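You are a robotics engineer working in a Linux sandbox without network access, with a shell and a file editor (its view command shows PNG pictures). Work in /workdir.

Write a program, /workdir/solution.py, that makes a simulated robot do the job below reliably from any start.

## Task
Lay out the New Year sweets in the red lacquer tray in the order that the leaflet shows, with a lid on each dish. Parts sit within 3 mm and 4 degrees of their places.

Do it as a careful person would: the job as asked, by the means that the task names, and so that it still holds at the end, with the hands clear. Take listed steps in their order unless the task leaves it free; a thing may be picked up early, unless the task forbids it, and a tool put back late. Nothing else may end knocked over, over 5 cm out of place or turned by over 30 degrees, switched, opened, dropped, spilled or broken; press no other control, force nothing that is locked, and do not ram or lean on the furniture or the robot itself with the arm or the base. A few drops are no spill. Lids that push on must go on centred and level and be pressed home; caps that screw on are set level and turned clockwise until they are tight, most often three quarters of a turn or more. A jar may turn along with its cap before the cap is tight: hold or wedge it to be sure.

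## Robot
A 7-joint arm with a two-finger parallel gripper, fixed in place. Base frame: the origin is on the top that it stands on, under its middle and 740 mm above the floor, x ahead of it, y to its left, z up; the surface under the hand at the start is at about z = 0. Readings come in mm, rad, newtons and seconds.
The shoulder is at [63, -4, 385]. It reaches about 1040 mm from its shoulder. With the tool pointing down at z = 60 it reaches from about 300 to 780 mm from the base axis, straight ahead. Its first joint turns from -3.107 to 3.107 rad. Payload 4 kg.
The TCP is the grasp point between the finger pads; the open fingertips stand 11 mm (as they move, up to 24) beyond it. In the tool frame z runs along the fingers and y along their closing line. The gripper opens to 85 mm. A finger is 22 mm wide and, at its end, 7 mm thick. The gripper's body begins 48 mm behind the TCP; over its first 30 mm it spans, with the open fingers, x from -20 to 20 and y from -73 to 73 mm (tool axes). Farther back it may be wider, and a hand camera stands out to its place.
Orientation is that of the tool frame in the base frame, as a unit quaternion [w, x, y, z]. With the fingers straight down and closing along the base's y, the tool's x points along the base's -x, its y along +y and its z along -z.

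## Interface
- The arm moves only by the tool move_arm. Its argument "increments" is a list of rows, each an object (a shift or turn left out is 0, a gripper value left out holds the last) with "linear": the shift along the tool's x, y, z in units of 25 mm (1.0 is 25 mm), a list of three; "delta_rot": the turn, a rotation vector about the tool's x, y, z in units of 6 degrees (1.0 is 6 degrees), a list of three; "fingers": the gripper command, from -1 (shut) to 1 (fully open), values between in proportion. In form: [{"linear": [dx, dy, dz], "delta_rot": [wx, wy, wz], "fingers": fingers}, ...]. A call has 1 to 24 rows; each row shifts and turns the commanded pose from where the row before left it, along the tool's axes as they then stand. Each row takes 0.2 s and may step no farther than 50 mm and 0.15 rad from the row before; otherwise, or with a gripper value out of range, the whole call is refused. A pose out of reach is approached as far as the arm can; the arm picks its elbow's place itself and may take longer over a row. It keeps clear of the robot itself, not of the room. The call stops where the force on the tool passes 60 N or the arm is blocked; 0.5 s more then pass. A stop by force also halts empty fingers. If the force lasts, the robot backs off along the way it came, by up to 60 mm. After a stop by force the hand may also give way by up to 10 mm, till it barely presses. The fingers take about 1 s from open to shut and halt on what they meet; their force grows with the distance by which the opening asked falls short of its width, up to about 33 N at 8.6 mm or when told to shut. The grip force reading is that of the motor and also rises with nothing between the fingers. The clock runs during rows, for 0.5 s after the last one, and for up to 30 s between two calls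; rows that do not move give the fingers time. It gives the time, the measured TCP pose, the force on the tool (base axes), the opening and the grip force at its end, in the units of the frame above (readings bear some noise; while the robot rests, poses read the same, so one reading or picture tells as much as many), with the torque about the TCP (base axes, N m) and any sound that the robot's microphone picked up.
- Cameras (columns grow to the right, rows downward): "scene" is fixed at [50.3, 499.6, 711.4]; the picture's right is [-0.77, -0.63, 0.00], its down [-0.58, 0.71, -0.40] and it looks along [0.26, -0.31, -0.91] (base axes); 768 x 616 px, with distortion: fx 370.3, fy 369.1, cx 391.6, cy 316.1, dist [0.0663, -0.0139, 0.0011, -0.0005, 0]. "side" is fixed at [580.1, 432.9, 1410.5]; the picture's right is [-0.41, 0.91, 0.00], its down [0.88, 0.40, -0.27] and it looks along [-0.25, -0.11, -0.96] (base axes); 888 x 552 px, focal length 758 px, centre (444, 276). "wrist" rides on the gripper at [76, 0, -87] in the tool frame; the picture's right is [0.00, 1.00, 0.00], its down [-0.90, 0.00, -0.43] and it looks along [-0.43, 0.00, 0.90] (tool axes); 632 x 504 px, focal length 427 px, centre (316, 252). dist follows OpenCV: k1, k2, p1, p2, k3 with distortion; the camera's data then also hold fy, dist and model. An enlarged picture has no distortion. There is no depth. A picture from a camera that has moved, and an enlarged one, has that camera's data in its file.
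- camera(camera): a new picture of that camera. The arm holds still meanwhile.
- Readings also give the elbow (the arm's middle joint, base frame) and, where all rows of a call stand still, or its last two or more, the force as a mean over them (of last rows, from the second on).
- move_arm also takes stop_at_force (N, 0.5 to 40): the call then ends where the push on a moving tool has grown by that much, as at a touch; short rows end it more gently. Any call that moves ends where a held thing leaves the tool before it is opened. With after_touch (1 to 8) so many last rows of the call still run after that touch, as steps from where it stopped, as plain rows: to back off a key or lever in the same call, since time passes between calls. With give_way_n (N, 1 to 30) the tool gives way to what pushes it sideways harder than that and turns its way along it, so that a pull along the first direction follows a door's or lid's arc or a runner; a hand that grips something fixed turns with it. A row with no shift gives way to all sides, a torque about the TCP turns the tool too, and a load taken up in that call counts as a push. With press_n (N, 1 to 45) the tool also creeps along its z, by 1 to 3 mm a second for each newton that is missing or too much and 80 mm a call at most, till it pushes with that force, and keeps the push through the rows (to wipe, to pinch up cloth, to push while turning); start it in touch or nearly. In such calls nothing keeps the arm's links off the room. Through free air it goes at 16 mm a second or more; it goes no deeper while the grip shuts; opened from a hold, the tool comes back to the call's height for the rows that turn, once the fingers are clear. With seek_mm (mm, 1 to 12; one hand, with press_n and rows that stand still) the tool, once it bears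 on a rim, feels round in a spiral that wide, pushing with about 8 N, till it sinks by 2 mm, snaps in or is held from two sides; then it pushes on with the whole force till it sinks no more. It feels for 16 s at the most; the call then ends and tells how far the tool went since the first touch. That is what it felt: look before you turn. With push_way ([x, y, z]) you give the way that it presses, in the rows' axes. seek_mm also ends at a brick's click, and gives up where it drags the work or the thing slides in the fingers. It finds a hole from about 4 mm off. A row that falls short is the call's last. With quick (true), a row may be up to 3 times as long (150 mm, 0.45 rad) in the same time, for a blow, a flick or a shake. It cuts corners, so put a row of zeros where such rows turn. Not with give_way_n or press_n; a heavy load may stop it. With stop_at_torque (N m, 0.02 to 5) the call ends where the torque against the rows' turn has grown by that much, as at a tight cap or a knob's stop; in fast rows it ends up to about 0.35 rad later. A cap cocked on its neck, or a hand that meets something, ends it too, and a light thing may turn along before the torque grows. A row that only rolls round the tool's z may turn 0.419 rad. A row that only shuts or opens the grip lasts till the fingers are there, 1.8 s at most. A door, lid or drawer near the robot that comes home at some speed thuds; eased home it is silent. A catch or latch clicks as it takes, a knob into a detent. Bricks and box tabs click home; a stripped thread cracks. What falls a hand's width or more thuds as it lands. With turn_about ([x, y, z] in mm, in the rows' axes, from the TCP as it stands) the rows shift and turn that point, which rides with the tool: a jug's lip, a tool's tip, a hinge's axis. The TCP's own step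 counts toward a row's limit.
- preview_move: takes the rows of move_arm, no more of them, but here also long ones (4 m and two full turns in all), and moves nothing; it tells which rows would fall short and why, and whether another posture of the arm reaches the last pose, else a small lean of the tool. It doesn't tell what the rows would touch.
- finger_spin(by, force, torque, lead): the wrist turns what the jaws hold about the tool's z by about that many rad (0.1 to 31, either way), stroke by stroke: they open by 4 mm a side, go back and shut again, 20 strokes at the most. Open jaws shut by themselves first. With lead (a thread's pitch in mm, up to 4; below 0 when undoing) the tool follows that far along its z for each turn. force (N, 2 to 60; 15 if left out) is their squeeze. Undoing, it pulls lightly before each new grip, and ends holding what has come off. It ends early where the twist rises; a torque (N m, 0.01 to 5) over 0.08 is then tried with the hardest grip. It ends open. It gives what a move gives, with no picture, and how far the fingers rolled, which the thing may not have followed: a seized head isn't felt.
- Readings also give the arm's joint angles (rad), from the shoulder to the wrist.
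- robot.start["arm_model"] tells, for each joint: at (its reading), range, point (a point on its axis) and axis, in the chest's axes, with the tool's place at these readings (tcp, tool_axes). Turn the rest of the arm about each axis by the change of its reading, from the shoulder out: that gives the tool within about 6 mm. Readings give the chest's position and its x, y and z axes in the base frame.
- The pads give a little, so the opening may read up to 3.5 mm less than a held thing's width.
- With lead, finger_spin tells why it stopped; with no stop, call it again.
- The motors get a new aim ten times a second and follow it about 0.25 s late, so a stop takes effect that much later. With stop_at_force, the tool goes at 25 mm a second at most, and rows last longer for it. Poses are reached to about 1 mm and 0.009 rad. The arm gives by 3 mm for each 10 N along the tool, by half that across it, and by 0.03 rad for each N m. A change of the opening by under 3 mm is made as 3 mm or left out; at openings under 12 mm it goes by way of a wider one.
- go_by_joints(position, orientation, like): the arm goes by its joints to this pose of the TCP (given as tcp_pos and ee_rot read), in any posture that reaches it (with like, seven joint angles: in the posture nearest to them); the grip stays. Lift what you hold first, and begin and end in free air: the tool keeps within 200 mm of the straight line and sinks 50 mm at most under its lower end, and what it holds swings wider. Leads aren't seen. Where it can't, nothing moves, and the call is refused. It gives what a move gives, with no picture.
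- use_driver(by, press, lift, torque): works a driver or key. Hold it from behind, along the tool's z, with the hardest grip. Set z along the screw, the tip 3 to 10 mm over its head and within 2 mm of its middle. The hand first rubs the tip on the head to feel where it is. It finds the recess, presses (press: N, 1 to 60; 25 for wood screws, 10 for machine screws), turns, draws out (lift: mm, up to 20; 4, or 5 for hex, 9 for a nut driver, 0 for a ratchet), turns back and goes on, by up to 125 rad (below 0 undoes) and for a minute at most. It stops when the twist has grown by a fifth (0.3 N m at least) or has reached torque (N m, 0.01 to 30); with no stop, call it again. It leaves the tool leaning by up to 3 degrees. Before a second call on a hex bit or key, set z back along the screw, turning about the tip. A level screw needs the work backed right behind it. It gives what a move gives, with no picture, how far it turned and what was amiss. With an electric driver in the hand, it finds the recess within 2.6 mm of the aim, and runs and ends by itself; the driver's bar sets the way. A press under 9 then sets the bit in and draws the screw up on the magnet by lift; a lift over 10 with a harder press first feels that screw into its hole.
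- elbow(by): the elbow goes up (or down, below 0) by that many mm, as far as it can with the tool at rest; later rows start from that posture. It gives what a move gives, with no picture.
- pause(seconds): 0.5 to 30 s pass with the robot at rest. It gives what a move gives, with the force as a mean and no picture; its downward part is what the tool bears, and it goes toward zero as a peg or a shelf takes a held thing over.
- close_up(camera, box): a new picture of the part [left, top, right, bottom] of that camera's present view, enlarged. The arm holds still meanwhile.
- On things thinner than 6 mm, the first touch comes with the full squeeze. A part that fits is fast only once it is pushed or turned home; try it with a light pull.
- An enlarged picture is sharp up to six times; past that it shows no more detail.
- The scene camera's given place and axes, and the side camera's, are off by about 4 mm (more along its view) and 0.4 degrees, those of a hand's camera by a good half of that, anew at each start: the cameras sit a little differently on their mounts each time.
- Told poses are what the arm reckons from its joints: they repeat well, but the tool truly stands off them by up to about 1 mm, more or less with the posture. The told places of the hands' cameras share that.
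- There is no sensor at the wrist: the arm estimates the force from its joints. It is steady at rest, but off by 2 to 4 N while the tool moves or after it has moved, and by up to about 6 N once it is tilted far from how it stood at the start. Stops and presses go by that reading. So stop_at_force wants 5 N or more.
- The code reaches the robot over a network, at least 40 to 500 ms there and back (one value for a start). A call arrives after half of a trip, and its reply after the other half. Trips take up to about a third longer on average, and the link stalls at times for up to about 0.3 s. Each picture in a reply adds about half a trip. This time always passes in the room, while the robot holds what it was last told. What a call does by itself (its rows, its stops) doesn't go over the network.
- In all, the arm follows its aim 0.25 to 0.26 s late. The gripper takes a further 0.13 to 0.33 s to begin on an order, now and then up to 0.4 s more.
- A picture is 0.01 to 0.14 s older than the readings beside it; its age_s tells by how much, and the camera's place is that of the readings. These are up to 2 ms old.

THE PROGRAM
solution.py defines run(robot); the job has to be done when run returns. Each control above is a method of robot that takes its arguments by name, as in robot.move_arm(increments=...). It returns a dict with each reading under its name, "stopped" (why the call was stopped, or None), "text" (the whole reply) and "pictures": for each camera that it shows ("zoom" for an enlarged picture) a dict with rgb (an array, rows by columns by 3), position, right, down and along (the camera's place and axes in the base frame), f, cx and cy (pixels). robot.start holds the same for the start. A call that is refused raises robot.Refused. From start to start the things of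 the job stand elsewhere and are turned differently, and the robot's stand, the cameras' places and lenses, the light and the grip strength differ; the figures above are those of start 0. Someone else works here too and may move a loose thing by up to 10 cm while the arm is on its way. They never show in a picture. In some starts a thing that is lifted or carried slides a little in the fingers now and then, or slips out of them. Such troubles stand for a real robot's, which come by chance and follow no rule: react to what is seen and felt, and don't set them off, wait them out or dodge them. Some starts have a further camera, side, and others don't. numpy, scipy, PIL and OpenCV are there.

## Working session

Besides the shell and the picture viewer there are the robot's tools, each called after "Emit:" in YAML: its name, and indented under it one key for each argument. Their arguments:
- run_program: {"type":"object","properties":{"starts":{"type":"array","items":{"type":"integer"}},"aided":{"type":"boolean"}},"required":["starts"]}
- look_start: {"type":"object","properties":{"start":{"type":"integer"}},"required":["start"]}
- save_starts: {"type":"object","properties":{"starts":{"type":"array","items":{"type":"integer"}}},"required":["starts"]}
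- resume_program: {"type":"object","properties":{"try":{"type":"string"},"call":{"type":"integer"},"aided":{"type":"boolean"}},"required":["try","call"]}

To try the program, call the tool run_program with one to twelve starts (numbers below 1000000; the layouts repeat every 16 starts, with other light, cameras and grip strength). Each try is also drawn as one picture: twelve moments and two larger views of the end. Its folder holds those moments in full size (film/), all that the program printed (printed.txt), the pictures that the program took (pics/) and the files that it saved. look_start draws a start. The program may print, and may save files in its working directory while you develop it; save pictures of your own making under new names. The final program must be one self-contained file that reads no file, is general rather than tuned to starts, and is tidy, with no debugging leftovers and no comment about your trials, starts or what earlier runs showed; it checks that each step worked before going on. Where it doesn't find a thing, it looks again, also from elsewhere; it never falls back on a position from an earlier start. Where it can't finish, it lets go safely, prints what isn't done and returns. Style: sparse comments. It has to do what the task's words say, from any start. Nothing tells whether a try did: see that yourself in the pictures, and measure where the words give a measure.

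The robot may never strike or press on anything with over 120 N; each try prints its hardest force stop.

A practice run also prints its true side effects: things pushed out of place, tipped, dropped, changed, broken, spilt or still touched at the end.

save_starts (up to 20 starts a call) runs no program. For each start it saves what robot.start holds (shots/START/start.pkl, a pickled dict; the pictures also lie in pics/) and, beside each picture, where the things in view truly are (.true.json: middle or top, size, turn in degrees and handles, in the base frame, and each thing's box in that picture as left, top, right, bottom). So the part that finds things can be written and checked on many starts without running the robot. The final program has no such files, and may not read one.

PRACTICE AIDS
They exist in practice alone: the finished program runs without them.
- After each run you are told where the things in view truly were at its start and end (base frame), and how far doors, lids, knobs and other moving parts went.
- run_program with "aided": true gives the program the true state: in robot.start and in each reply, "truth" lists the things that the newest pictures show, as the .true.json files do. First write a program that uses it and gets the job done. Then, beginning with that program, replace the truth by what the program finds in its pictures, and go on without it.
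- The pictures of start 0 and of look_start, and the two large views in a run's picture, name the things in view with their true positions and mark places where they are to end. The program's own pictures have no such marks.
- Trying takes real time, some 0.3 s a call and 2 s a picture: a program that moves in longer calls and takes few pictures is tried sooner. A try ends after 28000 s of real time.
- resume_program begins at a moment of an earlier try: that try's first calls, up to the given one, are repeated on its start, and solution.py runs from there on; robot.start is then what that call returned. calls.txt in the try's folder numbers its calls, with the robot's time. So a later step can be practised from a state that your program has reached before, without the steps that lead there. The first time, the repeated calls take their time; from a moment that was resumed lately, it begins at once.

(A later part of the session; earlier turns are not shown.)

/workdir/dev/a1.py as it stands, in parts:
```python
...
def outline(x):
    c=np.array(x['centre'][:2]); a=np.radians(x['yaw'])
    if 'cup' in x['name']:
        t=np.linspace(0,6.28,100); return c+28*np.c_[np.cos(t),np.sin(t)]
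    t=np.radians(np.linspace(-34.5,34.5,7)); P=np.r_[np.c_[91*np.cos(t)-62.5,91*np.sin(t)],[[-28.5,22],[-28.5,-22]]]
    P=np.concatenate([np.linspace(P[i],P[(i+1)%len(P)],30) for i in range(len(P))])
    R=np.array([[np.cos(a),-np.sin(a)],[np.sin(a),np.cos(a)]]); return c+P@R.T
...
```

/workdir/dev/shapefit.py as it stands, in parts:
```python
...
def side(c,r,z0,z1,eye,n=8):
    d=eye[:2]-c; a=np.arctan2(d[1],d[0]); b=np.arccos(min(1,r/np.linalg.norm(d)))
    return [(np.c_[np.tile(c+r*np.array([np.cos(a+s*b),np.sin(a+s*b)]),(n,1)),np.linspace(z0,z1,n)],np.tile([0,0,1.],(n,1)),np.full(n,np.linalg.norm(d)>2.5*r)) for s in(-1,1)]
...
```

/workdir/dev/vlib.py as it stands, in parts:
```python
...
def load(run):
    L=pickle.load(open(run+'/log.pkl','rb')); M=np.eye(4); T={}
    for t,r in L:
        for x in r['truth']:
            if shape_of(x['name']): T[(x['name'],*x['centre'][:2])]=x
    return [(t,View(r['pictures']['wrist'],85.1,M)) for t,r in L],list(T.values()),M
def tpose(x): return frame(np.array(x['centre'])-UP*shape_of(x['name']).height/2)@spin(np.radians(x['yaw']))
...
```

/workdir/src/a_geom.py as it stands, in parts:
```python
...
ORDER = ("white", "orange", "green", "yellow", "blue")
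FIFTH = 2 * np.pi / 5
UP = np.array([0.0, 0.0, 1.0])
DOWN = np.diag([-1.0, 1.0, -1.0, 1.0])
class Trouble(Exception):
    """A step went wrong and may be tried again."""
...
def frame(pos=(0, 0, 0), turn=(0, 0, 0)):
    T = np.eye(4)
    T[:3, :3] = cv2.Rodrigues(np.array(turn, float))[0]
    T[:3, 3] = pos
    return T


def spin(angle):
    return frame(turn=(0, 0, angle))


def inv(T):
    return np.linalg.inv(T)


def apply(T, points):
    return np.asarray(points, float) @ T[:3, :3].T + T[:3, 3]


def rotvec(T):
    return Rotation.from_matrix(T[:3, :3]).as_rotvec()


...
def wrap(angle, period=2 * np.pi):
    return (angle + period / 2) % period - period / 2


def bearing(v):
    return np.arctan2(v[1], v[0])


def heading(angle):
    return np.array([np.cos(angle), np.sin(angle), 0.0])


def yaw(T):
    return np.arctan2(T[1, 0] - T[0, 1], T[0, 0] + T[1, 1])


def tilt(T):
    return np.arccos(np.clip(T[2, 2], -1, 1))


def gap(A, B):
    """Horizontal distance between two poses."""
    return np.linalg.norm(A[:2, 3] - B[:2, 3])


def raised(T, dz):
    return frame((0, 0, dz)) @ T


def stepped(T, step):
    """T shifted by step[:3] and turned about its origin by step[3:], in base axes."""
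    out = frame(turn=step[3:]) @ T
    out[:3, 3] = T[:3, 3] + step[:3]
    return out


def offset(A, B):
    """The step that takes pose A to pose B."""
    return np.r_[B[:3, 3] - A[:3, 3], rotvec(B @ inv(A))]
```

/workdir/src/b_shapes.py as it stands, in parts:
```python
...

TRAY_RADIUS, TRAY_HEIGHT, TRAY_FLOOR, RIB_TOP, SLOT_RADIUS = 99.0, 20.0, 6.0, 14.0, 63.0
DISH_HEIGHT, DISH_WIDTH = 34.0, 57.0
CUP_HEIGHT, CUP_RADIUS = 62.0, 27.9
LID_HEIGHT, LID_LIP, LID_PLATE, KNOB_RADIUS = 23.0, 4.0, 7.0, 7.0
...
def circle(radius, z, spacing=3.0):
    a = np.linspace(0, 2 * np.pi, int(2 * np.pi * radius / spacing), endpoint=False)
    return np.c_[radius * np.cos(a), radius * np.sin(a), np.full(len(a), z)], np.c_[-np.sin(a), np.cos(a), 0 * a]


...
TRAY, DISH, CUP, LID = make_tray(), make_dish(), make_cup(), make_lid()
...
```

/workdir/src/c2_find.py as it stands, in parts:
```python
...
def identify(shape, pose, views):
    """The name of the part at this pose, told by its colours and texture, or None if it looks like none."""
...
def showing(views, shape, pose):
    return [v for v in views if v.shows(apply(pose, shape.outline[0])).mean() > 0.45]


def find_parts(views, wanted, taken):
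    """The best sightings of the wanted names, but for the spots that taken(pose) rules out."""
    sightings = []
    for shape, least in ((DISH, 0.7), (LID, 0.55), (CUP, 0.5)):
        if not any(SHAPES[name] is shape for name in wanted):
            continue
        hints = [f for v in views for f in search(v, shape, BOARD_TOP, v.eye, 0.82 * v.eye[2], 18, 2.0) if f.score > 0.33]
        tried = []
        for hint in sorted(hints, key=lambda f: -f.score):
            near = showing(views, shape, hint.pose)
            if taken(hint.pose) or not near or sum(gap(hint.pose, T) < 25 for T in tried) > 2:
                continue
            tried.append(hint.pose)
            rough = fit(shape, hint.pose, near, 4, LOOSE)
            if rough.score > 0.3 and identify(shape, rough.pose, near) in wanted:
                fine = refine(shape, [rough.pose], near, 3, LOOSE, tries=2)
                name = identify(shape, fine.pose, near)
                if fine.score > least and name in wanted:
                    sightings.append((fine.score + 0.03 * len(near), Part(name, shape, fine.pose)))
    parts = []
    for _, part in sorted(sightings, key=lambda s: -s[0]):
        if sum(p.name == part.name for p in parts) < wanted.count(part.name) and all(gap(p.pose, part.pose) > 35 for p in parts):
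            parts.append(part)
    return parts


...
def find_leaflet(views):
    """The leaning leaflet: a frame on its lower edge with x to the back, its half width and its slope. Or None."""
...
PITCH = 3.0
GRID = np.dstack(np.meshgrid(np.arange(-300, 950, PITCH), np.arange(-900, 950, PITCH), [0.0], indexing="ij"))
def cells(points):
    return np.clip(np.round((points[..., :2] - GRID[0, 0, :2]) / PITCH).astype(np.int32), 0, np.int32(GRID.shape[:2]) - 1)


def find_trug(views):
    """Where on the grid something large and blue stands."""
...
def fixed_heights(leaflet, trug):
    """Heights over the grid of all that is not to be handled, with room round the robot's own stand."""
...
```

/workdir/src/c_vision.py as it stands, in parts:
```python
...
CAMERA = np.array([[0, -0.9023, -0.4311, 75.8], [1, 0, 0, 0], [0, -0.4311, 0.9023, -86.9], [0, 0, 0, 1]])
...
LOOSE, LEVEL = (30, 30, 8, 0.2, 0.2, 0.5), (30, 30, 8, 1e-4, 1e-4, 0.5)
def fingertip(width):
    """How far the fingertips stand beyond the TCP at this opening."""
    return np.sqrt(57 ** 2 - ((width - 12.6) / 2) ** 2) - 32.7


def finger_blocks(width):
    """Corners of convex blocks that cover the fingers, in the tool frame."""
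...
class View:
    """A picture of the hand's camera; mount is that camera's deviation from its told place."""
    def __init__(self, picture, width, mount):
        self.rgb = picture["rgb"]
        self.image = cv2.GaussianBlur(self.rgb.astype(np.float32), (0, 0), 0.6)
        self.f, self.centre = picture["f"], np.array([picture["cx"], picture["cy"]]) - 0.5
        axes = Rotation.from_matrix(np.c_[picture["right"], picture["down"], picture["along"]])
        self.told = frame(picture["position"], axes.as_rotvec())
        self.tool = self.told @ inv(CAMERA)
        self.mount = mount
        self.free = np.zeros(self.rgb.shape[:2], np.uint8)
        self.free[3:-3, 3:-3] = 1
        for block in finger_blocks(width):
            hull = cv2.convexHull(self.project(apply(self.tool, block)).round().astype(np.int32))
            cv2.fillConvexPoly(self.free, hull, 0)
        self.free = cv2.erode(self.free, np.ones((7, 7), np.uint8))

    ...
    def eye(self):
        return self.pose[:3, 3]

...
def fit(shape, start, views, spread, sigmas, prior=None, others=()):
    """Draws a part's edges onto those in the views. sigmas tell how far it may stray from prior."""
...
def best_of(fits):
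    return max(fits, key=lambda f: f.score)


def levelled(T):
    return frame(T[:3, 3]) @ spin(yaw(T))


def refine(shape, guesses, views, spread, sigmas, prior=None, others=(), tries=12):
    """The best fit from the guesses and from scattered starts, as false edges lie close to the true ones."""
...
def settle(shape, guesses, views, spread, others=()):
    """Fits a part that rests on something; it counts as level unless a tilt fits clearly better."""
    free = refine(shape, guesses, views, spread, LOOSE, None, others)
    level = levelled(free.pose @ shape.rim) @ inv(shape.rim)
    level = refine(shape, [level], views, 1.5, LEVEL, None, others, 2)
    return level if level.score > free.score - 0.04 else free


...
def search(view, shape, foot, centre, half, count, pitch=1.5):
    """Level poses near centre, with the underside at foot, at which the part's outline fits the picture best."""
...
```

View /workdir/dev/v.png

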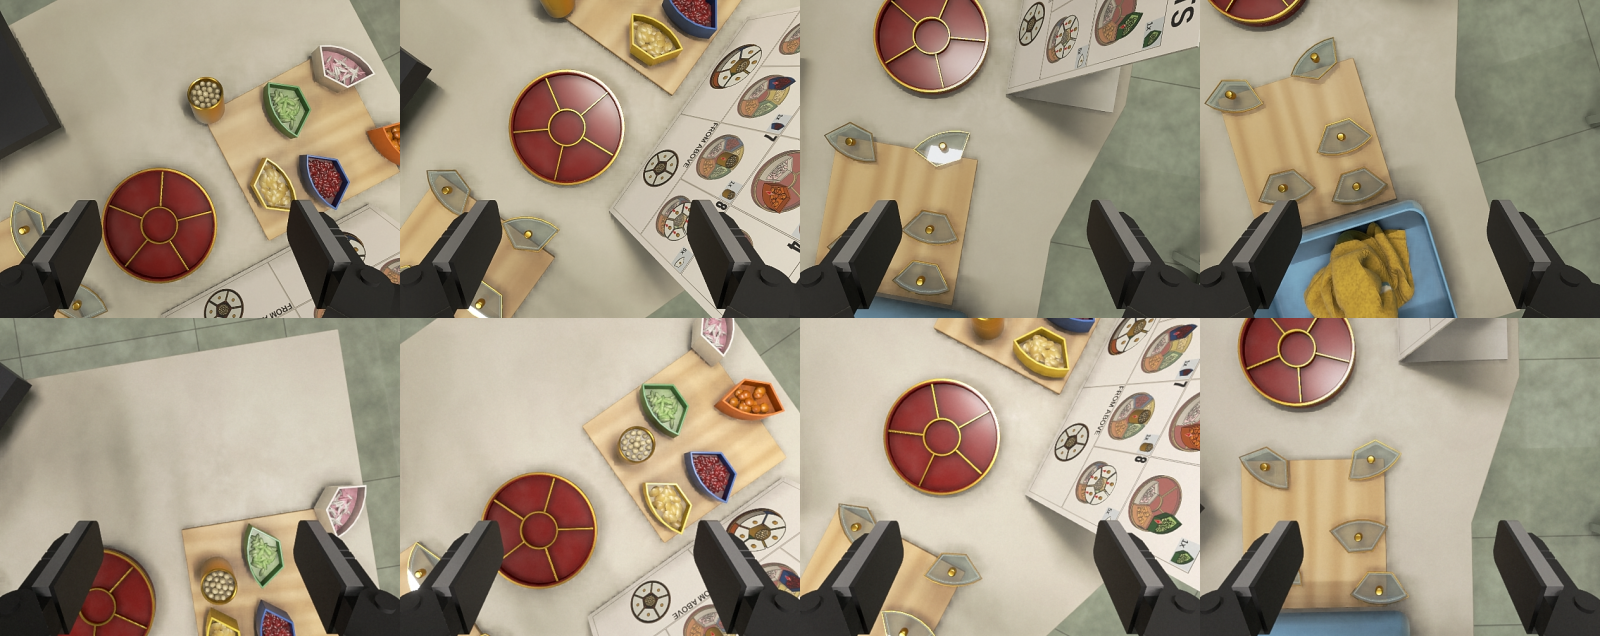

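```bash
cd /workdir && python - <<'E'
s=open('src/c_vision.py').read()
s=s.replace('''        self.mount = mount
        self.free = np.zeros(self.rgb.shape[:2], np.uint8)
        self.free[3:-3, 3:-3] = 1
        for block in finger_blocks(width):
''','''        self.width = width
        self.calibrate(mount)

    def calibrate(self, mount):
        self.mount = mount
        self.free = np.zeros(self.rgb.shape[:2], np.uint8)
        self.free[3:-3, 3:-3] = 1
        for block in finger_blocks(self.width):
''')
open('src/c_vision.py','w').write(s)
s=open('src/c2_find.py').read()
s=s.replace('''            if taken(hint.pose) or not near or sum(gap(hint.pose, T) < 25 for T in tried) > 2:
                continue
            tried.append(hint.pose)
''','''            if taken(hint.pose) or not near or sum(gap(hint.pose, T) < 25 for T in tried) > 2:
                continue
            if any(score > 0.8 and gap(hint.pose, part.pose) < 35 for score, part in sightings):
                continue
            tried.append(hint.pose)
''')
open('src/c2_find.py','w').write(s)
s=open('src/b_shapes.py').read()
s=s.replace("99.0, 20.0, 6.0, 14.0, 63.0","99.0, 20.0, 9.5, 18.5, 63.0")
open('src/b_shapes.py','w').write(s)
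E
cat > src/d_arm.py <<'E'


# ---------------------------------------------------------------- the arm

SHOULDER = np.array([60.0, 0.0, 385.0])
WRIST_BACK, NEAREST, FARTHEST = 309.5, 251.0, 729.0
LOOK_DOWN = 0.445


def tool_pose(pos, psi, lean=0.0):
    """Fingers down with the camera's side towards psi + pi; a positive lean lifts the camera's side."""
    return frame(pos) @ spin(psi) @ frame(turn=(0, lean, 0)) @ DOWN


def wrist(T):
    return T[:3, 3] - WRIST_BACK * T[:3, 2] - SHOULDER


def split(T):
    """A tool pose's turn about the vertical, and its lean after that turn as a rotation vector."""
    upright = T @ DOWN
    psi = yaw(upright)
    return psi, rotvec(spin(-psi) @ upright)


def roll(T):
    """Roughly the last joint's angle at this pose."""
    return wrap(yaw(T @ DOWN) - bearing(wrist(T)) + np.pi)


def reach_limits(height):
    """Least and greatest level distance of the wrist from the shoulder; the upper arm always leans forward."""
    def across(radius, dz):
        return np.sqrt(max(radius ** 2 - dz ** 2, 0))
    return max(across(NEAREST, height), 95 + across(314, 408 - height)), across(FARTHEST, height)


def reach_margin(T):
    w = wrist(T)
    least, most = reach_limits(w[2])
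    return min(np.hypot(*w[:2]) - least, most - np.hypot(*w[:2]))


def within_reach(T):
    """T, shifted level as far as the arm's range needs."""
    w = wrist(T)
    level = np.hypot(*w[:2])
    return frame(heading(bearing(w)) * (np.clip(level, *reach_limits(w[2])) - level)) @ T


class Arm:
    def __init__(self, robot):
        self.robot = robot
        self.reply = robot.start
        self.aim = self.pose
        self.opening = 85.0

    @property
    def pose(self):
        w, x, y, z = self.reply["ee_rot"]
        return frame(self.reply["tcp_pos"], Rotation.from_quat([x, y, z, w]).as_rotvec())

    @property
    def width(self):
        return self.reply["width"]

    def follow(self, poses, **options):
        """Runs through the poses, one a row. Returns why it stopped early, or None."""
        for first in range(0, len(poses), 24):
            rows, at = [], self.aim
            for T in poses[first:first + 24]:
                step = inv(at) @ T
                rows.append({"linear": (step[:3, 3] / 25).tolist(),
                             "delta_rot": (rotvec(step) / np.radians(6)).tolist(),
                             "fingers": self.opening / 42.5 - 1})
                at = T
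            self.reply = self.robot.move_arm(increments=rows, **options)
            # The joints stop a little off their aim; the next move makes up for most of that.
            miss = offset(at, self.pose)
            self.aim = stepped(at, miss * [0.8, 0.8, 0.8, 0.4, 0.4, 0.4])
            short = np.linalg.norm(miss[:3]) > 8 or np.linalg.norm(miss[3:]) > 0.06
            if self.reply["stopped"] or short:
                self.aim = self.pose
                return self.reply["stopped"] or "the arm fell short"
        return None

    def path(self, start, goal, bulge=None):
        """Poses on a straight way, or with bulge on an arc round the shoulder, turning as the last joint allows."""
        (psi0, lean0), (psi1, lean1) = split(start), split(goal)
        joint = self.reply["joint angles"][6]
        now = joint + wrap(roll(start) - joint)
        swing = bearing(wrist(goal)) - bearing(wrist(start))
        turn = wrap(psi1 - psi0)
        if bulge is not None and abs(now + turn - swing) > np.pi + 0.15:
            turn -= 2 * np.pi * np.sign(now + turn - swing)

        def at(s):
            pos = start[:3, 3] + s * (goal[:3, 3] - start[:3, 3])
            if bulge is not None:
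                a, b = start[:3, 3] - SHOULDER, goal[:3, 3] - SHOULDER
                radius = (1 - s) * np.hypot(*a[:2]) + s * np.hypot(*b[:2]) + bulge * np.sqrt(4 * s * (1 - s))
                pos[:2] = (SHOULDER + radius * heading((1 - s) * bearing(a) + s * bearing(b)))[:2]
            return frame(pos) @ spin(psi0 + s * turn) @ frame(turn=lean0 + s * (lean1 - lean0)) @ DOWN
        return [within_reach(at(s)) for s in np.linspace(0, 1, 41)[1:]]

    def glide(self, poses, speed, **options):
        """Runs along a dense chain of poses at up to speed mm a row, starting and ending gently."""
        poses = [self.aim] + list(poses)
        steps = np.array([offset(a, b) for a, b in zip(poses, poses[1:])])
        cost = np.maximum(np.linalg.norm(steps[:, :3], axis=1) / speed, np.linalg.norm(steps[:, 3:], axis=1) / 0.14)
        total = np.r_[0, np.cumsum(cost + 1e-9)]
        pace = np.ones(int(total[-1]) + 2)
        pace[[0, -1]] = 0.5
        rows = []
        for s in np.cumsum(pace) / pace.sum() * total[-1]:
            k = min(np.searchsorted(total, s) - 1, len(steps) - 1)
            rows.append(stepped(poses[k], steps[k] * (s - total[k]) / (total[k + 1] - total[k])))
        return self.follow(rows, **options)

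    def move(self, goal, speed=40.0, **options):
        return self.glide(self.path(self.aim, goal), speed, **options)

    def lift_elbow(self):
        if abs(self.reply["joint angles"][2]) > 0.5 and abs(self.reply["joint angles"][6]) < 2.3:
            self.reply = self.robot.elbow(by=200)

    def grip(self, opening):
        self.opening = float(np.clip(opening, 0, 85))
        self.follow([self.aim])
E
cat > src/e_plan.py <<'E'


# ---------------------------------------------------------------- choosing grasps and ways

@dataclass
class Grasp:
    """How a kind of part is taken: the width between the pads, the play on each side, the fingertips' height on it."""
    width: float
    play: float
    tip: float
    turns: tuple


ROUND = tuple(np.arange(24) * np.pi / 12)
GRASPS = {"dish": Grasp(DISH_WIDTH, 5.5, DISH_HEIGHT - 13, (-np.pi / 2, np.pi / 2)),
          "cup": Grasp(2 * CUP_RADIUS, 7.0, CUP_HEIGHT - 20, ROUND),
          "lid": Grasp(2 * KNOB_RADIUS, 8.0, LID_PLATE + 3.5, ROUND)}
LEANS = np.linspace(-0.5, 0.5, 21)


def hand_points(width):
    """Points on the fingers, the gripper, its camera and the wrist, in the tool frame."""
    body = list(product((-22, 22), (-45, 45), (-48, -80)))
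    camera = list(product((55, 104), (-24, 24), (-74, -122)))
    blocks = finger_blocks(width) + [np.array(body), np.array(camera)]
    points = [np.unique((b[:, None] + b).reshape(-1, 3) / 2, axis=0) for b in blocks]
    return np.concatenate(points + [circle(r, z, 20)[0] for r, z in ((45, -85), (48, -135), (80, -190), (55, -250), (55, -310))])


def holds(shape):
    """The tool poses, in the part's frame, at which it may be held, and what each costs by its lean."""
    grasp, poses, costs = GRASPS[shape.name], [], []
    for psi, lean in product(grasp.turns, LEANS):
        tip = grasp.tip + (9 if shape is LID else 3) * abs(np.sin(lean))
        poses.append(tool_pose(tip * UP, psi, lean) @ frame(-fingertip(grasp.width) * UP))
        costs.append(6 * abs(lean))
    return np.array(poses), np.array(costs)


def body_points(shape):
    return np.r_[shape.outline[0] * (1, 1, 0), shape.outline[0]][::3]


class Relief:
    """A height map, widened by several margins."""

    def __init__(self, heights):
        self.levels = []
        for margin, weight in ((0, 12.0), (6, 2.0), (12, 0.6), (21, 0.2)):
            size = 2 * int(margin / PITCH) + 1
            wide = cv2.dilate(heights, cv2.getStructuringElement(cv2.MORPH_ELLIPSE, (size, size)))
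            self.levels.append((np.where(wide > 0, wide + margin, -50), weight))

    def crowding(self, poses, points):
        """How badly these tool points come near things, for each of the tool poses."""
        poses = np.array(poses)
        world = points @ poses[:, :3, :3].transpose(0, 2, 1) + poses[:, None, :3, 3]
        i, j = cells(world).transpose(2, 0, 1)
        return sum(weight * np.sqrt((world[..., 2] < level[i, j]).sum(1)) for level, weight in self.levels)


def strain(T):
    """How near the arm comes to the end of its reach or of its last joint at this pose."""
    margin = min(reach_margin(T), reach_margin(raised(T, 40)))
    return max(0, 20 - margin) * 0.12 + max(0, -margin) * 4 + max(0, abs(roll(T)) - 2.5) * 3
E
cat > src/f_job.py <<'E'


# ---------------------------------------------------------------- the job

SEATS = ORDER + ("cup",) + tuple(f"lid on {name}" for name in ORDER)
CARRY = 90.0
TOUCH = 7.0


def standing_off(T):
    """The tool drawn back from T to where the camera sees well what is between the fingers there."""
    return within_reach(T @ frame((-30, 0, -95)))


class Job:
    def __init__(self, robot):
        self.robot, self.arm = robot, Arm(robot)
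        self.mount = np.eye(4)
        self.fixed = fixed_heights(None, np.zeros(GRID.shape[:2], bool))
        self.tray = None
        self.loose, self.seated = [], {}
        self.held, self.in_hand = None, None
        self.lost = True

    # ---- looking and getting about

    def look(self):
        return View(self.robot.camera(camera="wrist")["pictures"]["wrist"], self.arm.width, self.mount)

    def relief(self, without=None):
        heights = self.fixed.copy()
        things = [(TRAY, self.tray)] if self.tray is not None else []
        things += [(p.shape, p.pose) for p in self.loose + list(self.seated.values()) if p not in (without, self.held)]
        for shape, pose in things:
            tops = [apply(pose, shape.outline[0] + UP)] + [apply(pose, circle(KNOB_RADIUS, LID_HEIGHT)[0])] * (shape is LID)
            for top in tops:
                layer = cv2.fillConvexPoly(np.zeros_like(heights), cv2.convexHull(cells(top)[:, ::-1].copy()), top[:, 2].max())
                heights = np.maximum(heights, layer)
        return Relief(heights)

    def must(self, stopped):
        if self.held and self.arm.width < GRASPS[self.held.shape.name].width - 6:
            raise Trouble("it slipped out of the fingers")
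        if stopped:
            raise Trouble(stopped)

    def travel(self, goal):
        """Goes up, across and down to the goal by the clearest way."""
        arm, relief, points = self.arm, self.relief(), hand_points(self.arm.width)
        if self.held:
            points = np.r_[points, apply(self.in_hand, body_points(self.held.shape))]
        lowest = CARRY + points[:, 2].max()
        ways = []
        for rise, bulge in product((0, 20, 45, 90, 180), (0, 50, 110)):
            ends = [within_reach(raised(T, max(0, lowest + rise - T[2, 3]))) for T in (arm.aim, goal)]
            way = arm.path(*ends, bulge)
            ways.append((relief.crowding(way, points).mean() + 0.003 * rise + 0.002 * bulge, ends[0], way))
        _, above, way = min(ways, key=lambda w: w[0])
        if above[2, 3] > arm.aim[2, 3] + 2:
            self.must(arm.move(above))
        self.must(arm.glide(way, 32 if self.held else 45))
        if way[-1][2, 3] > goal[2, 3] + 2:
            self.must(arm.move(goal, 12, stop_at_force=15))

    def look_down(self, eye):
        T = tool_pose((0, 0, 0), bearing(eye - SHOULDER) - np.pi / 2, LOOK_DOWN)
        self.travel(within_reach(frame(eye - apply(T, CAMERA[:3, 3])) @ T))
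        self.arm.lift_elbow()
        return self.look()

    # ---- finding the tray and the parts

    def shift_tray(self, pose):
        for part in self.seated.values():
            part.pose = pose @ inv(self.tray) @ part.pose
        self.tray = pose

    def blockers(self, *more):
        return [(p.shape, p.pose) for p in (*self.seated.values(), *more) if p.shape is not LID]

    def find_tray(self, views):
        """The tray's pose, with its slots numbered as before if it has been seen before."""
        hints = [f for v in views for f in search(v, TRAY, 0, v.eye, 0.7 * v.eye[2], 1, 3.0)]
        hint = best_of(hints)
        if hint.score < 0.36:
            return None
        near = showing(views, TRAY, hint.pose)
        pose = fit(TRAY, hint.pose, near, 4, (30, 30, 0.3, 1e-4, 1e-4, 0.5)).pose
        if self.tray is None:
            return pose

        def likeness(T):
            dishes = [p for p in self.seated.values() if p.shape is DISH]
            named = sum(identify(DISH, T @ inv(self.tray) @ p.pose, near) == p.name for p in dishes)
            return named - 0.2 * abs(wrap(yaw(T) - yaw(self.tray)))
        return max((pose @ spin(k * FIFTH) for k in range(5)), key=likeness)

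    def calibrate(self):
        views, outward = [], bearing(self.tray[:3, 3] - SHOULDER)
        for psi in outward + np.pi + np.sign(roll(self.arm.aim)) * np.array([2.0, 0.0, -2.0]):
            self.travel(within_reach(tool_pose(self.tray[:3, 3] + 160 * UP - 25 * heading(psi), psi)))
            views.append(self.look())
        mount = np.eye(4)
        for view in views:
            view.calibrate(mount)
        found = calibrate(self.tray, views, mount)
        if found.score < 0.55:
            self.tray = None
            raise Trouble("the tray is not where it was seen")
        self.mount, self.tray = mount, levelled(found.pose)

    def survey(self):
        """Looks over the whole table, from further places as long as something is missing."""
        self.arm.grip(85)
        self.must(self.arm.move(within_reach(raised(self.arm.aim, max(0, 375 - self.arm.aim[2, 3])))))
        wanted = [seat.split()[0] for seat in SEATS if seat not in self.seated]
        views, self.loose = [], []
        for radius, height, count in ((450, 530, 13), (570, 420, 12), (380, 400, 10)):
            bearings = np.linspace(1.45, -1.55, count)[::1 if bearing(wrist(self.arm.aim)) > 0 else -1]
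            views += [self.look_down(SHOULDER * (1, 1, 0) + radius * heading(b) + height * UP) for b in bearings]
            tray = self.find_tray(views)
            if tray is None:
                continue
            if self.tray is None:
                self.tray = tray
                self.calibrate()
                for view in views:
                    view.calibrate(self.mount)
                leaflet = find_leaflet(views)
                self.fixed = fixed_heights(leaflet, find_trug(views))
                front = yaw(leaflet[0]) + np.pi if leaflet else bearing(SHOULDER - self.tray[:3, 3])
                self.tray = self.tray @ spin(np.round(wrap(front - yaw(self.tray)) / FIFTH) * FIFTH)
            else:
                self.shift_tray(tray)
            self.loose = find_parts(views, wanted, lambda T: any(gap(T, p.pose) < 30 for p in self.seated.values()))
            if len(self.loose) == len(wanted):
                break
        if self.tray is None:
            raise Trouble("the tray is not to be seen")
        self.lost = False

    # ---- taking a part

    def place_of(self, seat):
        if seat in ORDER:
            return self.tray @ spin(ORDER.index(seat) * FIFTH) @ frame((SLOT_RADIUS, 0, TRAY_FLOOR))
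        if seat == "cup":
            return self.tray @ frame(TRAY_FLOOR * UP)
        return self.seated[seat.split()[-1]].pose @ frame((DISH_HEIGHT - LID_LIP) * UP)

    def hold_costs(self, shape, pose, without):
        """What each of the holds costs with the part at this pose."""
        grasp = GRASPS[shape.name]
        tools = pose @ holds(shape)[0]
        return self.relief(without).crowding(tools, hand_points(grasp.width + 2 * grasp.play)) + [strain(T) for T in tools]

    def plan(self, parts, seats):
        """The next of these parts, its seat and its hold, such that the others can be done too."""
        shape = parts[0].shape
        poses, leaning = holds(shape)
        taking = np.array([self.hold_costs(shape, p.pose, p) for p in parts])
        setting = np.array([self.hold_costs(shape, self.place_of(s), self.seated.get(s.split()[-1])) for s in seats])
        if shape is CUP:
            setting = np.tile(setting.reshape(-1, len(LEANS)).min(0), (1, len(ROUND)))
        costs = taking[:, None] + setting + leaning
        rows, columns = linear_sum_assignment(costs.min(2))
        i, j = min(zip(rows, columns), key=lambda pair: costs[pair].min())
        return parts[i], seats[j], poses[costs[i, j].argmin()]

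    def sight(self, part, view):
        """Finds the part again near its last place."""
        hints = search(view, part.shape, part.pose[2, 3], part.pose[:3, 3], 60, 2)
        found = settle(part.shape, [part.pose] + [f.pose for f in hints], [view], 3)
        if found.score < part.shape.good - 0.2 or found.share < 0.5 or identify(part.shape, found.pose, [view]) != part.name:
            raise Trouble(f"the {part.name} {part.shape.name} is not where it was")
        moved = gap(found.pose, part.pose) > 15 or abs(wrap(yaw(found.pose) - yaw(part.pose))) > 0.3
        part.pose = found.pose @ spin(yaw(part.pose) - yaw(found.pose)) if part.shape is CUP else found.pose
        return moved

    def take(self, part, hold):
        """Picks the part up. Returns False if it has to be planned anew."""
        arm, shape, grasp = self.arm, part.shape, GRASPS[part.shape.name]
        arm.opening = grasp.width + 2 * grasp.play
        self.travel(standing_off(part.pose @ hold))
        arm.lift_elbow()
        views = [self.look()]
        if self.sight(part, views[0]):
            return False
        over = frame((shape.height - grasp.tip + 14) * UP)
        self.must(arm.move(part.pose @ over @ hold, 15, stop_at_force=10))
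        views.append(self.look())
        found = settle(shape, [part.pose], views, 1.5)
        if gap(found.pose, part.pose) > 8 or fit(shape, found.pose, views[1:], 1, LOOSE).score < shape.good - 0.25:
            self.must(arm.move(standing_off(arm.aim)))
            return False
        part.pose = found.pose
        self.must(arm.move(part.pose @ over @ frame(-6 * UP) @ hold, 8))
        if arm.move(part.pose @ hold, 4, stop_at_force=TOUCH) and np.linalg.norm(offset(arm.pose, part.pose @ hold)[:3]) > 4:
            raise Trouble("the fingers met something on the way down")
        arm.grip(grasp.width - 12)
        if abs(arm.width + 1.5 - grasp.width) > 4.5:
            raise Trouble("the fingers did not close on the part")
        self.held, self.in_hand = part, inv(hold)
        self.must(arm.move(raised(arm.aim, 30), 10))
        self.check_hold(self.look())
        return True

    def check_hold(self, view):
        """Measures how the held part sits in the fingers."""
        part = self.held
        found = refine(part.shape, [view.tool @ self.in_hand], [view], 2, (6, 6, 6, 0.15, 0.15, 0.2), tries=6)
        if found.score < part.shape.good - 0.3:
            raise Trouble("the held part is not seen in the fingers")
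        part.pose, self.in_hand = found.pose, inv(view.tool) @ found.pose

    # ---- setting it down

    def check_place(self, seat, view):
        """Measures the tray, or for a lid its dish."""
        dish = self.seated.get(seat.split()[-1])
        shape, pose = (DISH, dish.pose) if dish else (TRAY, self.tray)
        others = [(body, at) for body, at in self.blockers(*filter(None, [self.held])) if at is not pose]
        found = refine(shape, [pose], [view], 2, (5, 5, 1.5, 1e-4, 1e-4, 0.05), pose, others, 3)
        if found.score < 0.5:
            raise Trouble("the tray is not where it was")
        self.shift_tray(found.pose @ inv(pose) @ self.tray)

    def tool_over(self, seat, height):
        place = self.place_of(seat)
        if self.held.shape is CUP:
            place = place @ spin(self.cup_turn - yaw(place))
        return raised(place, height) @ inv(self.in_hand)

    def set_down(self, seat):
        arm, part = self.arm, self.held
        if part.shape is CUP:
            place, points = self.place_of(seat), hand_points(70)
            tools = [levelled(place) @ spin(a - yaw(place)) @ inv(self.in_hand) for a in ROUND]
            turning = np.abs([wrap(roll(T) - roll(arm.aim)) for T in tools])
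            self.cup_turn = ROUND[np.argmin(self.relief().crowding(tools, points) + [strain(T) for T in tools] + 0.1 * turning)]
        entry = LID_LIP if part.shape is LID else TRAY_HEIGHT - TRAY_FLOOR
        self.travel(self.tool_over(seat, 48))
        arm.lift_elbow()
        for attempt in range(4):
            for height in (entry + 20, entry + 8):
                view = self.look()
                self.check_hold(view)
                self.check_place(seat, view)
                self.must(arm.move(self.tool_over(seat, height), 5, stop_at_force=TOUCH))
            for height in (entry + 4.5, entry + 1.5):
                self.must(arm.move(self.tool_over(seat, height), 3))
            arm.move(self.tool_over(seat, -5), 2, stop_at_force=TOUCH)
            self.must(None)
            if offset(self.tool_over(seat, 0), arm.pose)[2] < 0.5 * entry:
                break
            self.must(arm.move(self.tool_over(seat, entry + 30), 8))
        else:
            raise Trouble(f"it does not go into its place ({seat})")
        part.pose = arm.pose @ self.in_hand
        self.let_go()
        self.loose.remove(part)
        self.seated[seat] = part
        self.must(arm.move(standing_off(raised(arm.aim, -30))))
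        view = self.look()
        part.pose = refine(part.shape, [part.pose], [view], 1.5, (5, 5, 5, 0.1, 0.1, 0.1), None, self.blockers()[:-1], 3).pose

    def let_go(self):
        grasp = GRASPS[self.held.shape.name]
        self.held = None
        self.arm.grip(grasp.width + 10)
        self.must(self.arm.move(raised(self.arm.aim, 30), 8))

    def run(self):
        self.survey()
        while len(self.seated) < len(SEATS):
            seats = [seat for seat in SEATS if seat not in self.seated]
            name = seats[0].split()[0]
            part, seat, hold = self.plan([p for p in self.loose if p.name == name], seats if name == "lid" else seats[:1])
            if self.take(part, hold):
                self.set_down(seat)
        self.look_down(self.tray[:3, 3] + 330 * UP)


def run(robot):
    Job(robot).run()
E
cat > dev/hook.py <<'E'


# ==== dev hooks
import pickle, time, traceback
np.set_printoptions(precision=2, suppress=True, linewidth=220)
_log = open('log.txt', 'w'); _pics = []; _truth = {}; _t0 = time.time()
def L(*a): print(*a, file=_log); _log.flush()
def _p(T): return np.r_[T[:3, 3], np.degrees(yaw(T)), np.degrees(tilt(T))]
def _terr(shape, T):
    c = apply(T, UP * shape.height / 2); key = {'tray': 'lacquer', 'dish': 'sweet dish', 'cup': 'cup', 'lid': 'petal lid'}[shape.name]
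    X = [x for x in _truth.get('now', []) if key in x['name'] and 'board' not in x['name']]
    if not X: return ''
    x = min(X, key=lambda x: np.linalg.norm(c - x['centre']))
    dy = yaw(T) - np.radians(x['yaw']) - (np.pi / 2 + FIFTH / 2 if shape is TRAY else 0)
    return 'err %s' % np.r_[c - x['centre'], np.degrees(wrap(dy, shape.period)) if shape.period else 0, np.degrees(tilt(T)) - x['tilt']]
def _wrap(owner, name, after, before=None):
    f = owner[name] if isinstance(owner, dict) else getattr(owner, name)
    def g(*a, **k):
        if before: before(*a, **k)
        r = f(*a, **k); after(r, *a, **k); return r
    if isinstance(owner, dict): owner[name] = g
    else: setattr(owner, name, g)
_quiet = [0]
def _follow(r, arm, poses, **o):
    rp = arm.reply
    extra = [l for l in rp['text'].split('\n') if 'sound' in l or 'click' in l or 'thud' in l]
    if not _quiet[0] or r: L('    mv n%d t%.0f' % (len(poses), rp['t']), np.array(rp['tcp_pos']), 'miss', offset(poses[-1], arm.pose)[:3].round(1), np.degrees(offset(poses[-1], arm.pose)[3:]).round(1), 'F', np.array(rp['contact_force']).round(0), 'w', rp['width'], 'q', np.array(rp['joint angles'])[[2, 4, 6]].round(1), (r or '')[:90], *extra)
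_wrap(Arm, 'follow', _follow)
def _look(v, job):
    _pics.append(dict(jpg=cv2.imencode('.png', v.rgb)[1], told=v.told, f=v.f, centre=v.centre, width=v.width, mount=job.mount.copy(), truth=_truth.get('now'), held=job.held and job.held.name, in_hand=job.in_hand, tray=job.tray, seated={k: p.pose for k, p in job.seated.items()}, fits=[]))
    v.index = len(_pics) - 1
_wrap(Job, 'look', _look)
_depth = [0]
def _fitted(r, shape, guesses, views, *a, **k):
    _depth[0] -= 1
    if _depth[0] == 0 and not _quiet[0]:
        L('  fit pic%d' % views[-1].index, shape.name, _p(r.pose), 'score %.2f share %.2f' % (r.score, r.share), 'd', offset(guesses[0], r.pose)[:3].round(1), np.degrees(offset(guesses[0], r.pose)[3:]).round(1), _terr(shape, r.pose))
        _pics[views[-1].index]['fits'].append((shape.name, r.pose, guesses[0], r.score))
def _in(*a, **k): _depth[0] += 1
for _n in ('refine', 'settle'): _wrap(globals(), _n, _fitted, _in)
def _surveyed(r, job):
    _quiet[0] = 0
    L('SURVEY tray', _p(job.tray), 'mount', offset(np.eye(4), job.mount) * [1, 1, 1, 57, 57, 57], 'pics', len(_pics), 'cpu', round(time.time() - _t0))
    for p in job.loose: L('   ', p.name, _p(p.pose))
def _q(*a, **k): _quiet[0] = 1
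_wrap(Job, 'survey', _surveyed, _q)
_wrap(globals(), 'find_leaflet', lambda r, v: L('leaflet', r and (_p(r[0]), r[1], r[2])))
def _planned(r, job, parts, seats):
    part, seat, hold = r; A = part.pose @ hold; B = job.place_of(seat) @ hold
    L('PLAN', part.name, _p(part.pose), '->', seat, 'lean', round(split(hold)[1][1], 2), 'margins', round(reach_margin(A)), round(reach_margin(B)), 'roll', round(roll(A), 1), round(roll(B), 1), 'crowd',
      *[job.relief(w).crowding([T], hand_points(GRASPS[part.shape.name].width + 2 * GRASPS[part.shape.name].play)).round(1) for T, w in ((A, part), (B, job.seated.get(seat.split()[-1])))])
_wrap(Job, 'plan', _planned)
def _set(r, job, seat):
    p = job.seated.get(seat)
    if p: L('SET', seat, _p(inv(job.place_of(seat)) @ p.pose), 't', job.arm.reply['t'], 'cpu', round(time.time() - _t0))
_wrap(Job, 'set_down', _set)
_trouble_init = Trouble.__init__
def _ti(self, *a): _quiet[0] = 0; _depth[0] = 0; L('TROUBLE', *a); print('T:', *a); _trouble_init(self, *a)
Trouble.__init__ = _ti
_run = run
def run(robot):
    class Spy:
        start, Refused = robot.start, robot.Refused
        def __getattr__(self, n):
            def g(**k):
                r = getattr(robot, n)(**k)
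                if n == 'camera' and 'truth' in r: _truth['now'] = r['truth']
                return r
            return g
    try: _run(Spy())
    except Exception: traceback.print_exc(file=_log); print(traceback.format_exc()[-300:])
    pickle.dump(_pics, open('pics.pkl', 'wb')); _log.close()
E
cat > dev/build.sh <<'E'
#!/bin/bash
cd /workdir
cat src/a_geom.py src/b_shapes.py src/c_vision.py src/c2_find.py src/d_arm.py src/e_plan.py src/f_job.py > solution.py
[ "$1" = final ] || cat dev/hook.py >> solution.py
python -m pyflakes solution.py 2>/dev/null || python -c "import ast;ast.parse(open('solution.py').read())"
E
chmod +x dev/build.sh; dev/build.sh; python - <<'E'
import sys; sys.path.insert(0,'/workdir/dev')
exec(open('/workdir/solution.py').read().split('# ==== dev')[0])
T=tool_pose((0,0,0),0,0.3); print(apply(T,CAMERA[:3,3]), split(T)); print(len(hand_points(30)))
E
```

```text
[-46.73379992   0.         105.41917257] (np.float64(0.0), array([0. , 0.3, 0. ]))
372
```

Emit:
run_program:
  starts: [16]
  aided: true

```text
start 16: the program ran to its end; ended at 500 s after 300 calls; force stops 0; side effects: none; picture: runs/008_start16/film.png
truly, at the start (base frame, mm): red lacquer tray middle [307.0, 270.0, 10.0], turned -97.0 degrees; white sweet dish middle [194.0, 659.0, 25.0], turned 179.0 degrees; clear petal lid middle [420.0, 78.0, 20.0], turned -50.0 degrees; orange sweet dish middle [319.0, 676.0, 25.0], turned 109.0 degrees; clear petal lid middle [401.0, -39.0, 20.0], turned 99.0 degrees; green sweet dish middle [241.0, 545.0, 25.0], turned -82.0 degrees; clear petal lid middle [358.0, -134.0, 20.0], turned -92.0 degrees; yellow sweet dish middle [353.0, 444.0, 25.0], turned -76.0 degrees; clear petal lid middle [217.0,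 41.0, 20.0], turned -102.0 degrees; blue sweet dish middle [374.0, 564.0, 25.0], turned -82.0 degrees; clear petal lid middle [231.0, -75.0, 20.0], turned 55.0 degrees; gold lotus seed cup middle [253.0, 458.0, 39.0], turned -82.0 degrees; dish lid board middle [294.0, -44.0, 4.0], turned -92.0 degrees; sweet tray leaflet middle [564.0, 427.0, 133.0], turned -90.0 degrees
truly, at the end (base frame, mm): red lacquer tray middle [307.0, 270.0, 10.0], turned -97.0 degrees; white sweet dish middle [244.0, 278.0, 27.0], turned 174.0 degrees; clear petal lid middle [353.0, 228.0, 50.0], turned -42.0 degrees; orange sweet dish middle [280.0, 214.0, 27.0], turned -114.0 degrees; clear petal lid middle [294.0, 334.0, 50.0], turned 103.0 degrees; green sweet dish middle [352.0, 228.0, 27.0], turned -42.0 degrees; clear petal lid middle [280.0, 215.0, 50.0], turned -114.0 degrees; yellow sweet dish middle [361.0, 302.0, 27.0], turned 29.0 degrees; clear petal lid middle [361.0, 303.0, 50.0], turned 29.0 degrees; blue sweet dish middle [294.0, 333.0, 27.0], turned 102.0 degrees; clear petal lid middle [244.0, 276.0, 50.0], turned 174.0 degrees; gold lotus seed cup middle [307.0, 271.0, 41.0], turned -97.0 degrees; sweet tray leaflet middle [564.0, 427.0, 133.0], turned -90.0 degrees; dish lid board middle [294.0, -44.0, 4.0], turned -92.0 degrees; sweet dish board middle [307.0, 555.0, 4.0], turned -82.0 degrees
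```

```bash
cd /workdir && grep -c . runs/008_start16/log.txt; sed -n 1,52p runs/008_start16/log.txt | cut -c1-210; grep -E "^SET|^PLAN" runs/008_start16/log.txt | cut -c1-200
```

```text
310
leaflet (array([462.69, 402.2 ,   0.  ,  -0.17,   0.  ]), 215, np.float64(1.7074701988843513))
SURVEY tray [306.5  270.8    0.03 173.12   0.  ] mount [-0.03  0.69  3.98 -0.03  0.    0.  ] pics 16 cpu 100
    lid [230.49 -72.88  11.42  55.35   0.72]
    yellow [352.12 444.23   9.47 -75.82   0.75]
    blue [372.47 563.44   8.92 -81.76   0.3 ]
    orange [318.41 675.17   7.85 109.06   0.43]
    white [193.63 657.91   8.91 179.34   0.81]
    green [239.   544.64   8.21 -81.56   1.9 ]
    lid [ 216.24   42.23   11.58 -102.14    1.04]
    lid [399.05 -36.95  11.    98.66   0.81]
    lid [ 356.58 -132.79    9.16  -92.41    3.05]
    lid [418.46  79.58   9.28 -50.87   2.45]
    cup [246.63 464.95   6.54   0.22   8.54]
PLAN white [193.63 657.91   8.91 179.34   0.81] -> white lean 0.0 margins 52 84 roll 0.2 0.5 crowd [0.] [1.2]
    mv n21 t85 [194.1 629.3 143.8] miss [ 0.7 -0.5 -1.3] [-0.3 -0.2 -0.2] F [0. 0. 0.] w 68.3 q [ 0.1 -0.1  0.2] 
  fit pic16 dish [193.99 659.17   8.31 179.27   0.  ] score 1.00 share 1.00 d [ 0.4  1.3 -0.6] [ 0.8 -0.  -0.1] err [-0.01  0.17  0.31  0.27  0.  ]
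    mv n6 t89 [194.2 660.5  76.8] miss [0.2 1.3 0.7] [ 0.   0.2 -0.2] F [-2. -0.  1.] w 68.3 q [ 0.1 -0.1  0.2] 
  fit pic17 dish [194.19 659.1    8.4  179.34   0.  ] score 0.97 share 1.00 d [ 0.2 -0.1  0.1] [ 0.  -0.   0.1] err [0.19 0.1  0.4  0.34 0.  ]
    mv n2 t90 [194.1 658.5  70.6] miss [-0.1 -0.6  0.4] [0.  0.2 0.3] F [-1.  0.  0.] w 68.3 q [ 0.1 -0.1  0.2] 
    mv n7 t92 [194.  659.6  48.4] miss [-0.2  0.5 -0.8] [ 0.2 -0.1 -0.2] F [-1.  1.  0.] w 68.3 q [ 0.1 -0.1  0.2] 
    mv n1 t94 [193.9 659.6  48.9] miss [-0.1  0.1  0.3] [ 0.2 -0.1 -0.1] F [-1.  0.  1.] w 56.8 q [ 0.1 -0.1  0.2] 
    mv n5 t96 [194.3 659.6  78.7] miss [ 0.4  0.  -0.1] [ 0.1 -0.1 -0.1] F [-1.  1. -2.] w 56.8 q [ 0.1 -0.1  0.2] 
  fit pic18 dish [193.93 659.3   38.29 179.12   0.57] score 0.98 share 0.79 d [ 0.1 -1.2  0.7] [0.1 0.4 0. ] err [0.02 0.15 1.29 0.12 0.57]
    mv n3 t97 [194.1 659.1 150.1] miss [-0.1 -0.5 -0.2] [ 0.1 -0.  -0. ] F [-1.  1. -1.] w 56.8 q [ 0.1 -0.1  0.2] 
    mv n14 t101 [244.7 279.8 151.6] miss [1.  0.2 1.3] [-0.3  0.   0.3] F [-1.  0. -0.] w 56.8 q [ 0.1 -0.1  0.5] 
    mv n6 t104 [243.9 279.3  98.1] miss [ 0.2 -0.3  0.5] [-0.1 -0.3 -0.1] F [-1.  0. -0.] w 56.8 q [ 0.1 -0.1  0.5] 
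  fit pic19 dish [243.88 278.74  57.93 173.03   0.23] score 1.00 share 0.79 d [0.1 0.1 0.1] [-0.1 -0.1  0.1] err [-0.19  0.77  0.93  0.03 -0.77]
  fit pic19 tray [306.49 270.55   0.05 173.11   0.  ] score 0.81 share 0.43 d [-0.  -0.3  0. ] [ 0.  0. -0.] err [-0.51  0.55  0.05  0.11  0.  ]
    mv n5 t106 [243.5 280.1  79.9] miss [-0.1  0.8 -0.1] [ 0.2  0.1 -0.1] F [-1.  0. -0.] w 56.8 q [ 0.  -0.1  0.5] 
  fit pic20 dish [242.93 279.89  39.63 173.     0.  ] score 1.00 share 0.79 d [-0.  -0.1 -0.1] [-0.1 -0.1 -0. ] err [-0.07  0.86  0.63 -0.    0.  ]
  fit pic20 tray [306.35 270.39   0.25 173.06   0.  ] score 0.80 share 0.39 d [-0.1 -0.2  0.2] [ 0.  0. -0.] err [-0.65  0.39  0.25  0.06  0.  ]
    mv n4 t108 [243.5 278.6  68.4] miss [-0.1 -0.5  0.1] [-0.  -0.  -0.1] F [-2.  1. -0.] w 56.8 q [ 0.  -0.1  0.5] 
    mv n3 t109 [244.1 279.4  65. ] miss [0.5 0.3 0.2] [ 0.1  0.  -0.1] F [-1. -0. -0.] w 56.8 q [ 0.  -0.1  0.5] 
    mv n3 t110 [243.9 278.8  61.3] miss [ 0.3 -0.3 -0.5] [-0.  -0.   0.4] F [-1. -0. -0.] w 56.8 q [ 0.  -0.1  0.5] 
    mv n10 t113 [243.9 279.   51. ] miss [ 0.3 -0.1  6.2] [0.3 0.2 0.4] F [-1. -0.  1.] w 56.8 q [ 0.  -0.1  0.5] stopped in row 9: the force on the tool changed by as much as was asked; the commanded pos
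    mv n1 t114 [243.8 279.1  51.1] miss [-0.1  0.1  0.1] [-0.3 -0.2 -0.2] F [-1.  0.  1.] w 66.9 q [ 0.  -0.1  0.5] 
    mv n5 t116 [243.5 278.6  81. ] miss [-0.3 -0.5 -0.1] [-0.2 -0.1 -0.1] F [-1.  1.  0.] w 66.9 q [ 0.  -0.1  0.5] 
    mv n3 t117 [239.9 249.1 146.3] miss [0.3 0.3 0.3] [-0.  -0.  -0.1] F [-1.  0.  0.] w 66.9 q [ 0.  -0.   0.5] 
  fit pic21 dish [243.42 279.41  10.93 172.93   0.99] score 1.00 share 1.00 d [-0.6  1.4 -0. ] [ 0.7  0.1 -0.5] err [-0.5   0.12  0.92 -0.07  0.99]
SET white [ 0.55 -1.35  1.18 -0.14  0.99] t 117.0 cpu 168
PLAN orange [318.41 675.17   7.85 109.06   0.43] -> orange lean 0.0 margins 3 56 roll 2.3 -1.2 crowd [0.] [1.2]
    mv n16 t122 [338.7 667.5 141.3] miss [-0.8  0.1 -2.2] [-0.5  0.  -0.1] F [-1.  0. -0.] w 66.9 q [-0.4  0.4  2.2] 
  fit pic22 dish [319.07 676.66   7.82 108.92   0.  ] score 1.00 share 1.00 d [ 0.7  1.5 -0. ] [ 0.4 -0.2 -0.1] err [ 0.07  0.66 -0.18 -0.08  0.  ]
    mv n6 t126 [319.6 677.1  75.1] miss [ 0.5  0.4 -0.5] [-0.2  0.2 -0. ] F [-0.  0.  1.] w 66.9 q [-0.4  0.4  2.2] 
  fit pic23 dish [319.   676.56   8.3  108.89   0.  ] score 1.00 share 1.00 d [-0.1 -0.1  0.5] [-0.  0. -0.] err [ 0.    0.56  0.3  -0.11  0.  ]
    mv n2 t127 [318.6 676.9  70.6] miss [-0.4  0.3  0.5] [ 0.1 -0.1  0.1] F [-1.  1. -1.] w 66.9 q [-0.4  0.4  2.2] 
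    mv n7 t129 [319.6 675.9  48.8] miss [ 0.6 -0.7 -0.3] [ 0.1 -0.1 -0. ] F [-1.  1.  1.] w 66.9 q [-0.4  0.4  2.2] 
    mv n1 t131 [319.5 675.9  49.2] miss [ 0.  -0.1  0.3] [ 0.1 -0.2  0.1] F [-2.  0.  2.] w 56.8 q [-0.4  0.4  2.2] 
    mv n5 t133 [318.9 676.2  78.4] miss [-0.6  0.3 -0.7] [ 0.  0. -0.] F [-2.  0. -2.] w 56.8 q [-0.4  0.4  2.2] 
  fit pic24 dish [317.86 677.19  38.28 108.67   0.62] score 1.00 share 0.79 d [-0.6  0.2  0.5] [-0.3  0.7 -0.3] err [-0.95  1.22  1.28 -0.33  0.62]
    mv n3 t134 [318.9 676.5 131.1] miss [-0.1  0.4  0.2] [ 0.  -0.1  0.1] F [-0.  0. -1.] w 56.8 q [-0.4  0.4  2.2] 
    mv n29 t142 [279.7 214.1 130.8] miss [-0.3  0.4 -0.1] [-0.2  0.3 -0.2] F [-1.  0. -1.] w 56.8 q [ 0.3 -0.6 -0.6] 
PLAN white [193.63 657.91   8.91 179.34   0.81] -> white lean 0.0 margins 52 84 roll 0.2 0.5 crowd [0.] [1.2]
SET white [ 0.55 -1.35  1.18 -0.14  0.99] t 117.0 cpu 168
PLAN orange [318.41 675.17   7.85 109.06   0.43] -> orange lean 0.0 margins 3 56 roll 2.3 -1.2 crowd [0.] [1.2]
SET orange [-0.87 -0.41  1.21  0.41  1.36] t 157.0 cpu 220
PLAN green [239.   544.64   8.21 -81.56   1.9 ] -> green lean 0.0 margins 147 121 roll -1.1 0.2 crowd [8.4] [1.3]
SET green [-1.61  1.03  1.4   0.01  1.62] t 192.2 cpu 264
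PLAN yellow [352.12 444.23   9.47 -75.82   0.75] -> yellow lean 0.0 margins 201 177 roll -0.7 1.3 crowd [0.] [1.3]
SET yellow [-0.39  0.93  0.58  0.24  0.87] t 226.6 cpu 307
PLAN blue [372.47 563.44   8.92 -81.76   0.3 ] -> blue lean 0.0 margins 82 158 roll -0.9 2.4 crowd [0.] [1.3]
SET blue [1.1  1.24 1.55 0.33 1.22] t 264.3 cpu 353
PLAN cup [246.63 464.95   6.54   0.22   8.54] -> cup lean 0.0 margins 225 115 roll 2.1 -1.0 crowd [0.] [3.7]
SET cup [  0.62  -0.59   1.8  171.5    0.14] t 298.8 cpu 391
PLAN lid [399.05 -36.95  11.    98.66   0.81] -> lid on blue lean 0.0 margins 88 162 roll -1.3 -2.3 crowd [0.] [0.8]
SET lid on blue [ 0.72 -0.45 -1.66  0.03  1.19] t 342.0 cpu 437
PLAN lid [418.46  79.58   9.28 -50.87   2.45] -> lid on green lean 0.0 margins 110 111 roll 2.3 2.0 crowd [0.] [1.1]
SET lid on green [-0.53  0.   -0.47  0.4   1.16] t 381.0 cpu 481
PLAN lid [ 356.58 -132.79    9.16  -92.41    3.05] -> lid on orange lean 0.1 margins 71 19 roll 1.7 0.1 crowd [0.] [0.9]
SET lid on orange [-0.56  0.17  4.61 -0.49  2.5 ] t 417.2 cpu 527
PLAN lid [230.49 -72.88  11.42  55.35   0.72] -> lid on white lean -0.3 margins 24 121 roll 0.4 1.0 crowd [0.] [1.8]
SET lid on white [-0.62 -0.2   1.93 -1.38  3.82] t 453.2 cpu 575
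PLAN lid [ 216.24   42.23   11.58 -102.14    1.04] -> lid on yellow lean -0.5 margins 35 179 roll -0.5 0.6 crowd [0.] [2.1]
SET lid on yellow [ 0.45  3.38  4.34 -1.58  1.41] t 493.7 cpu 628
```

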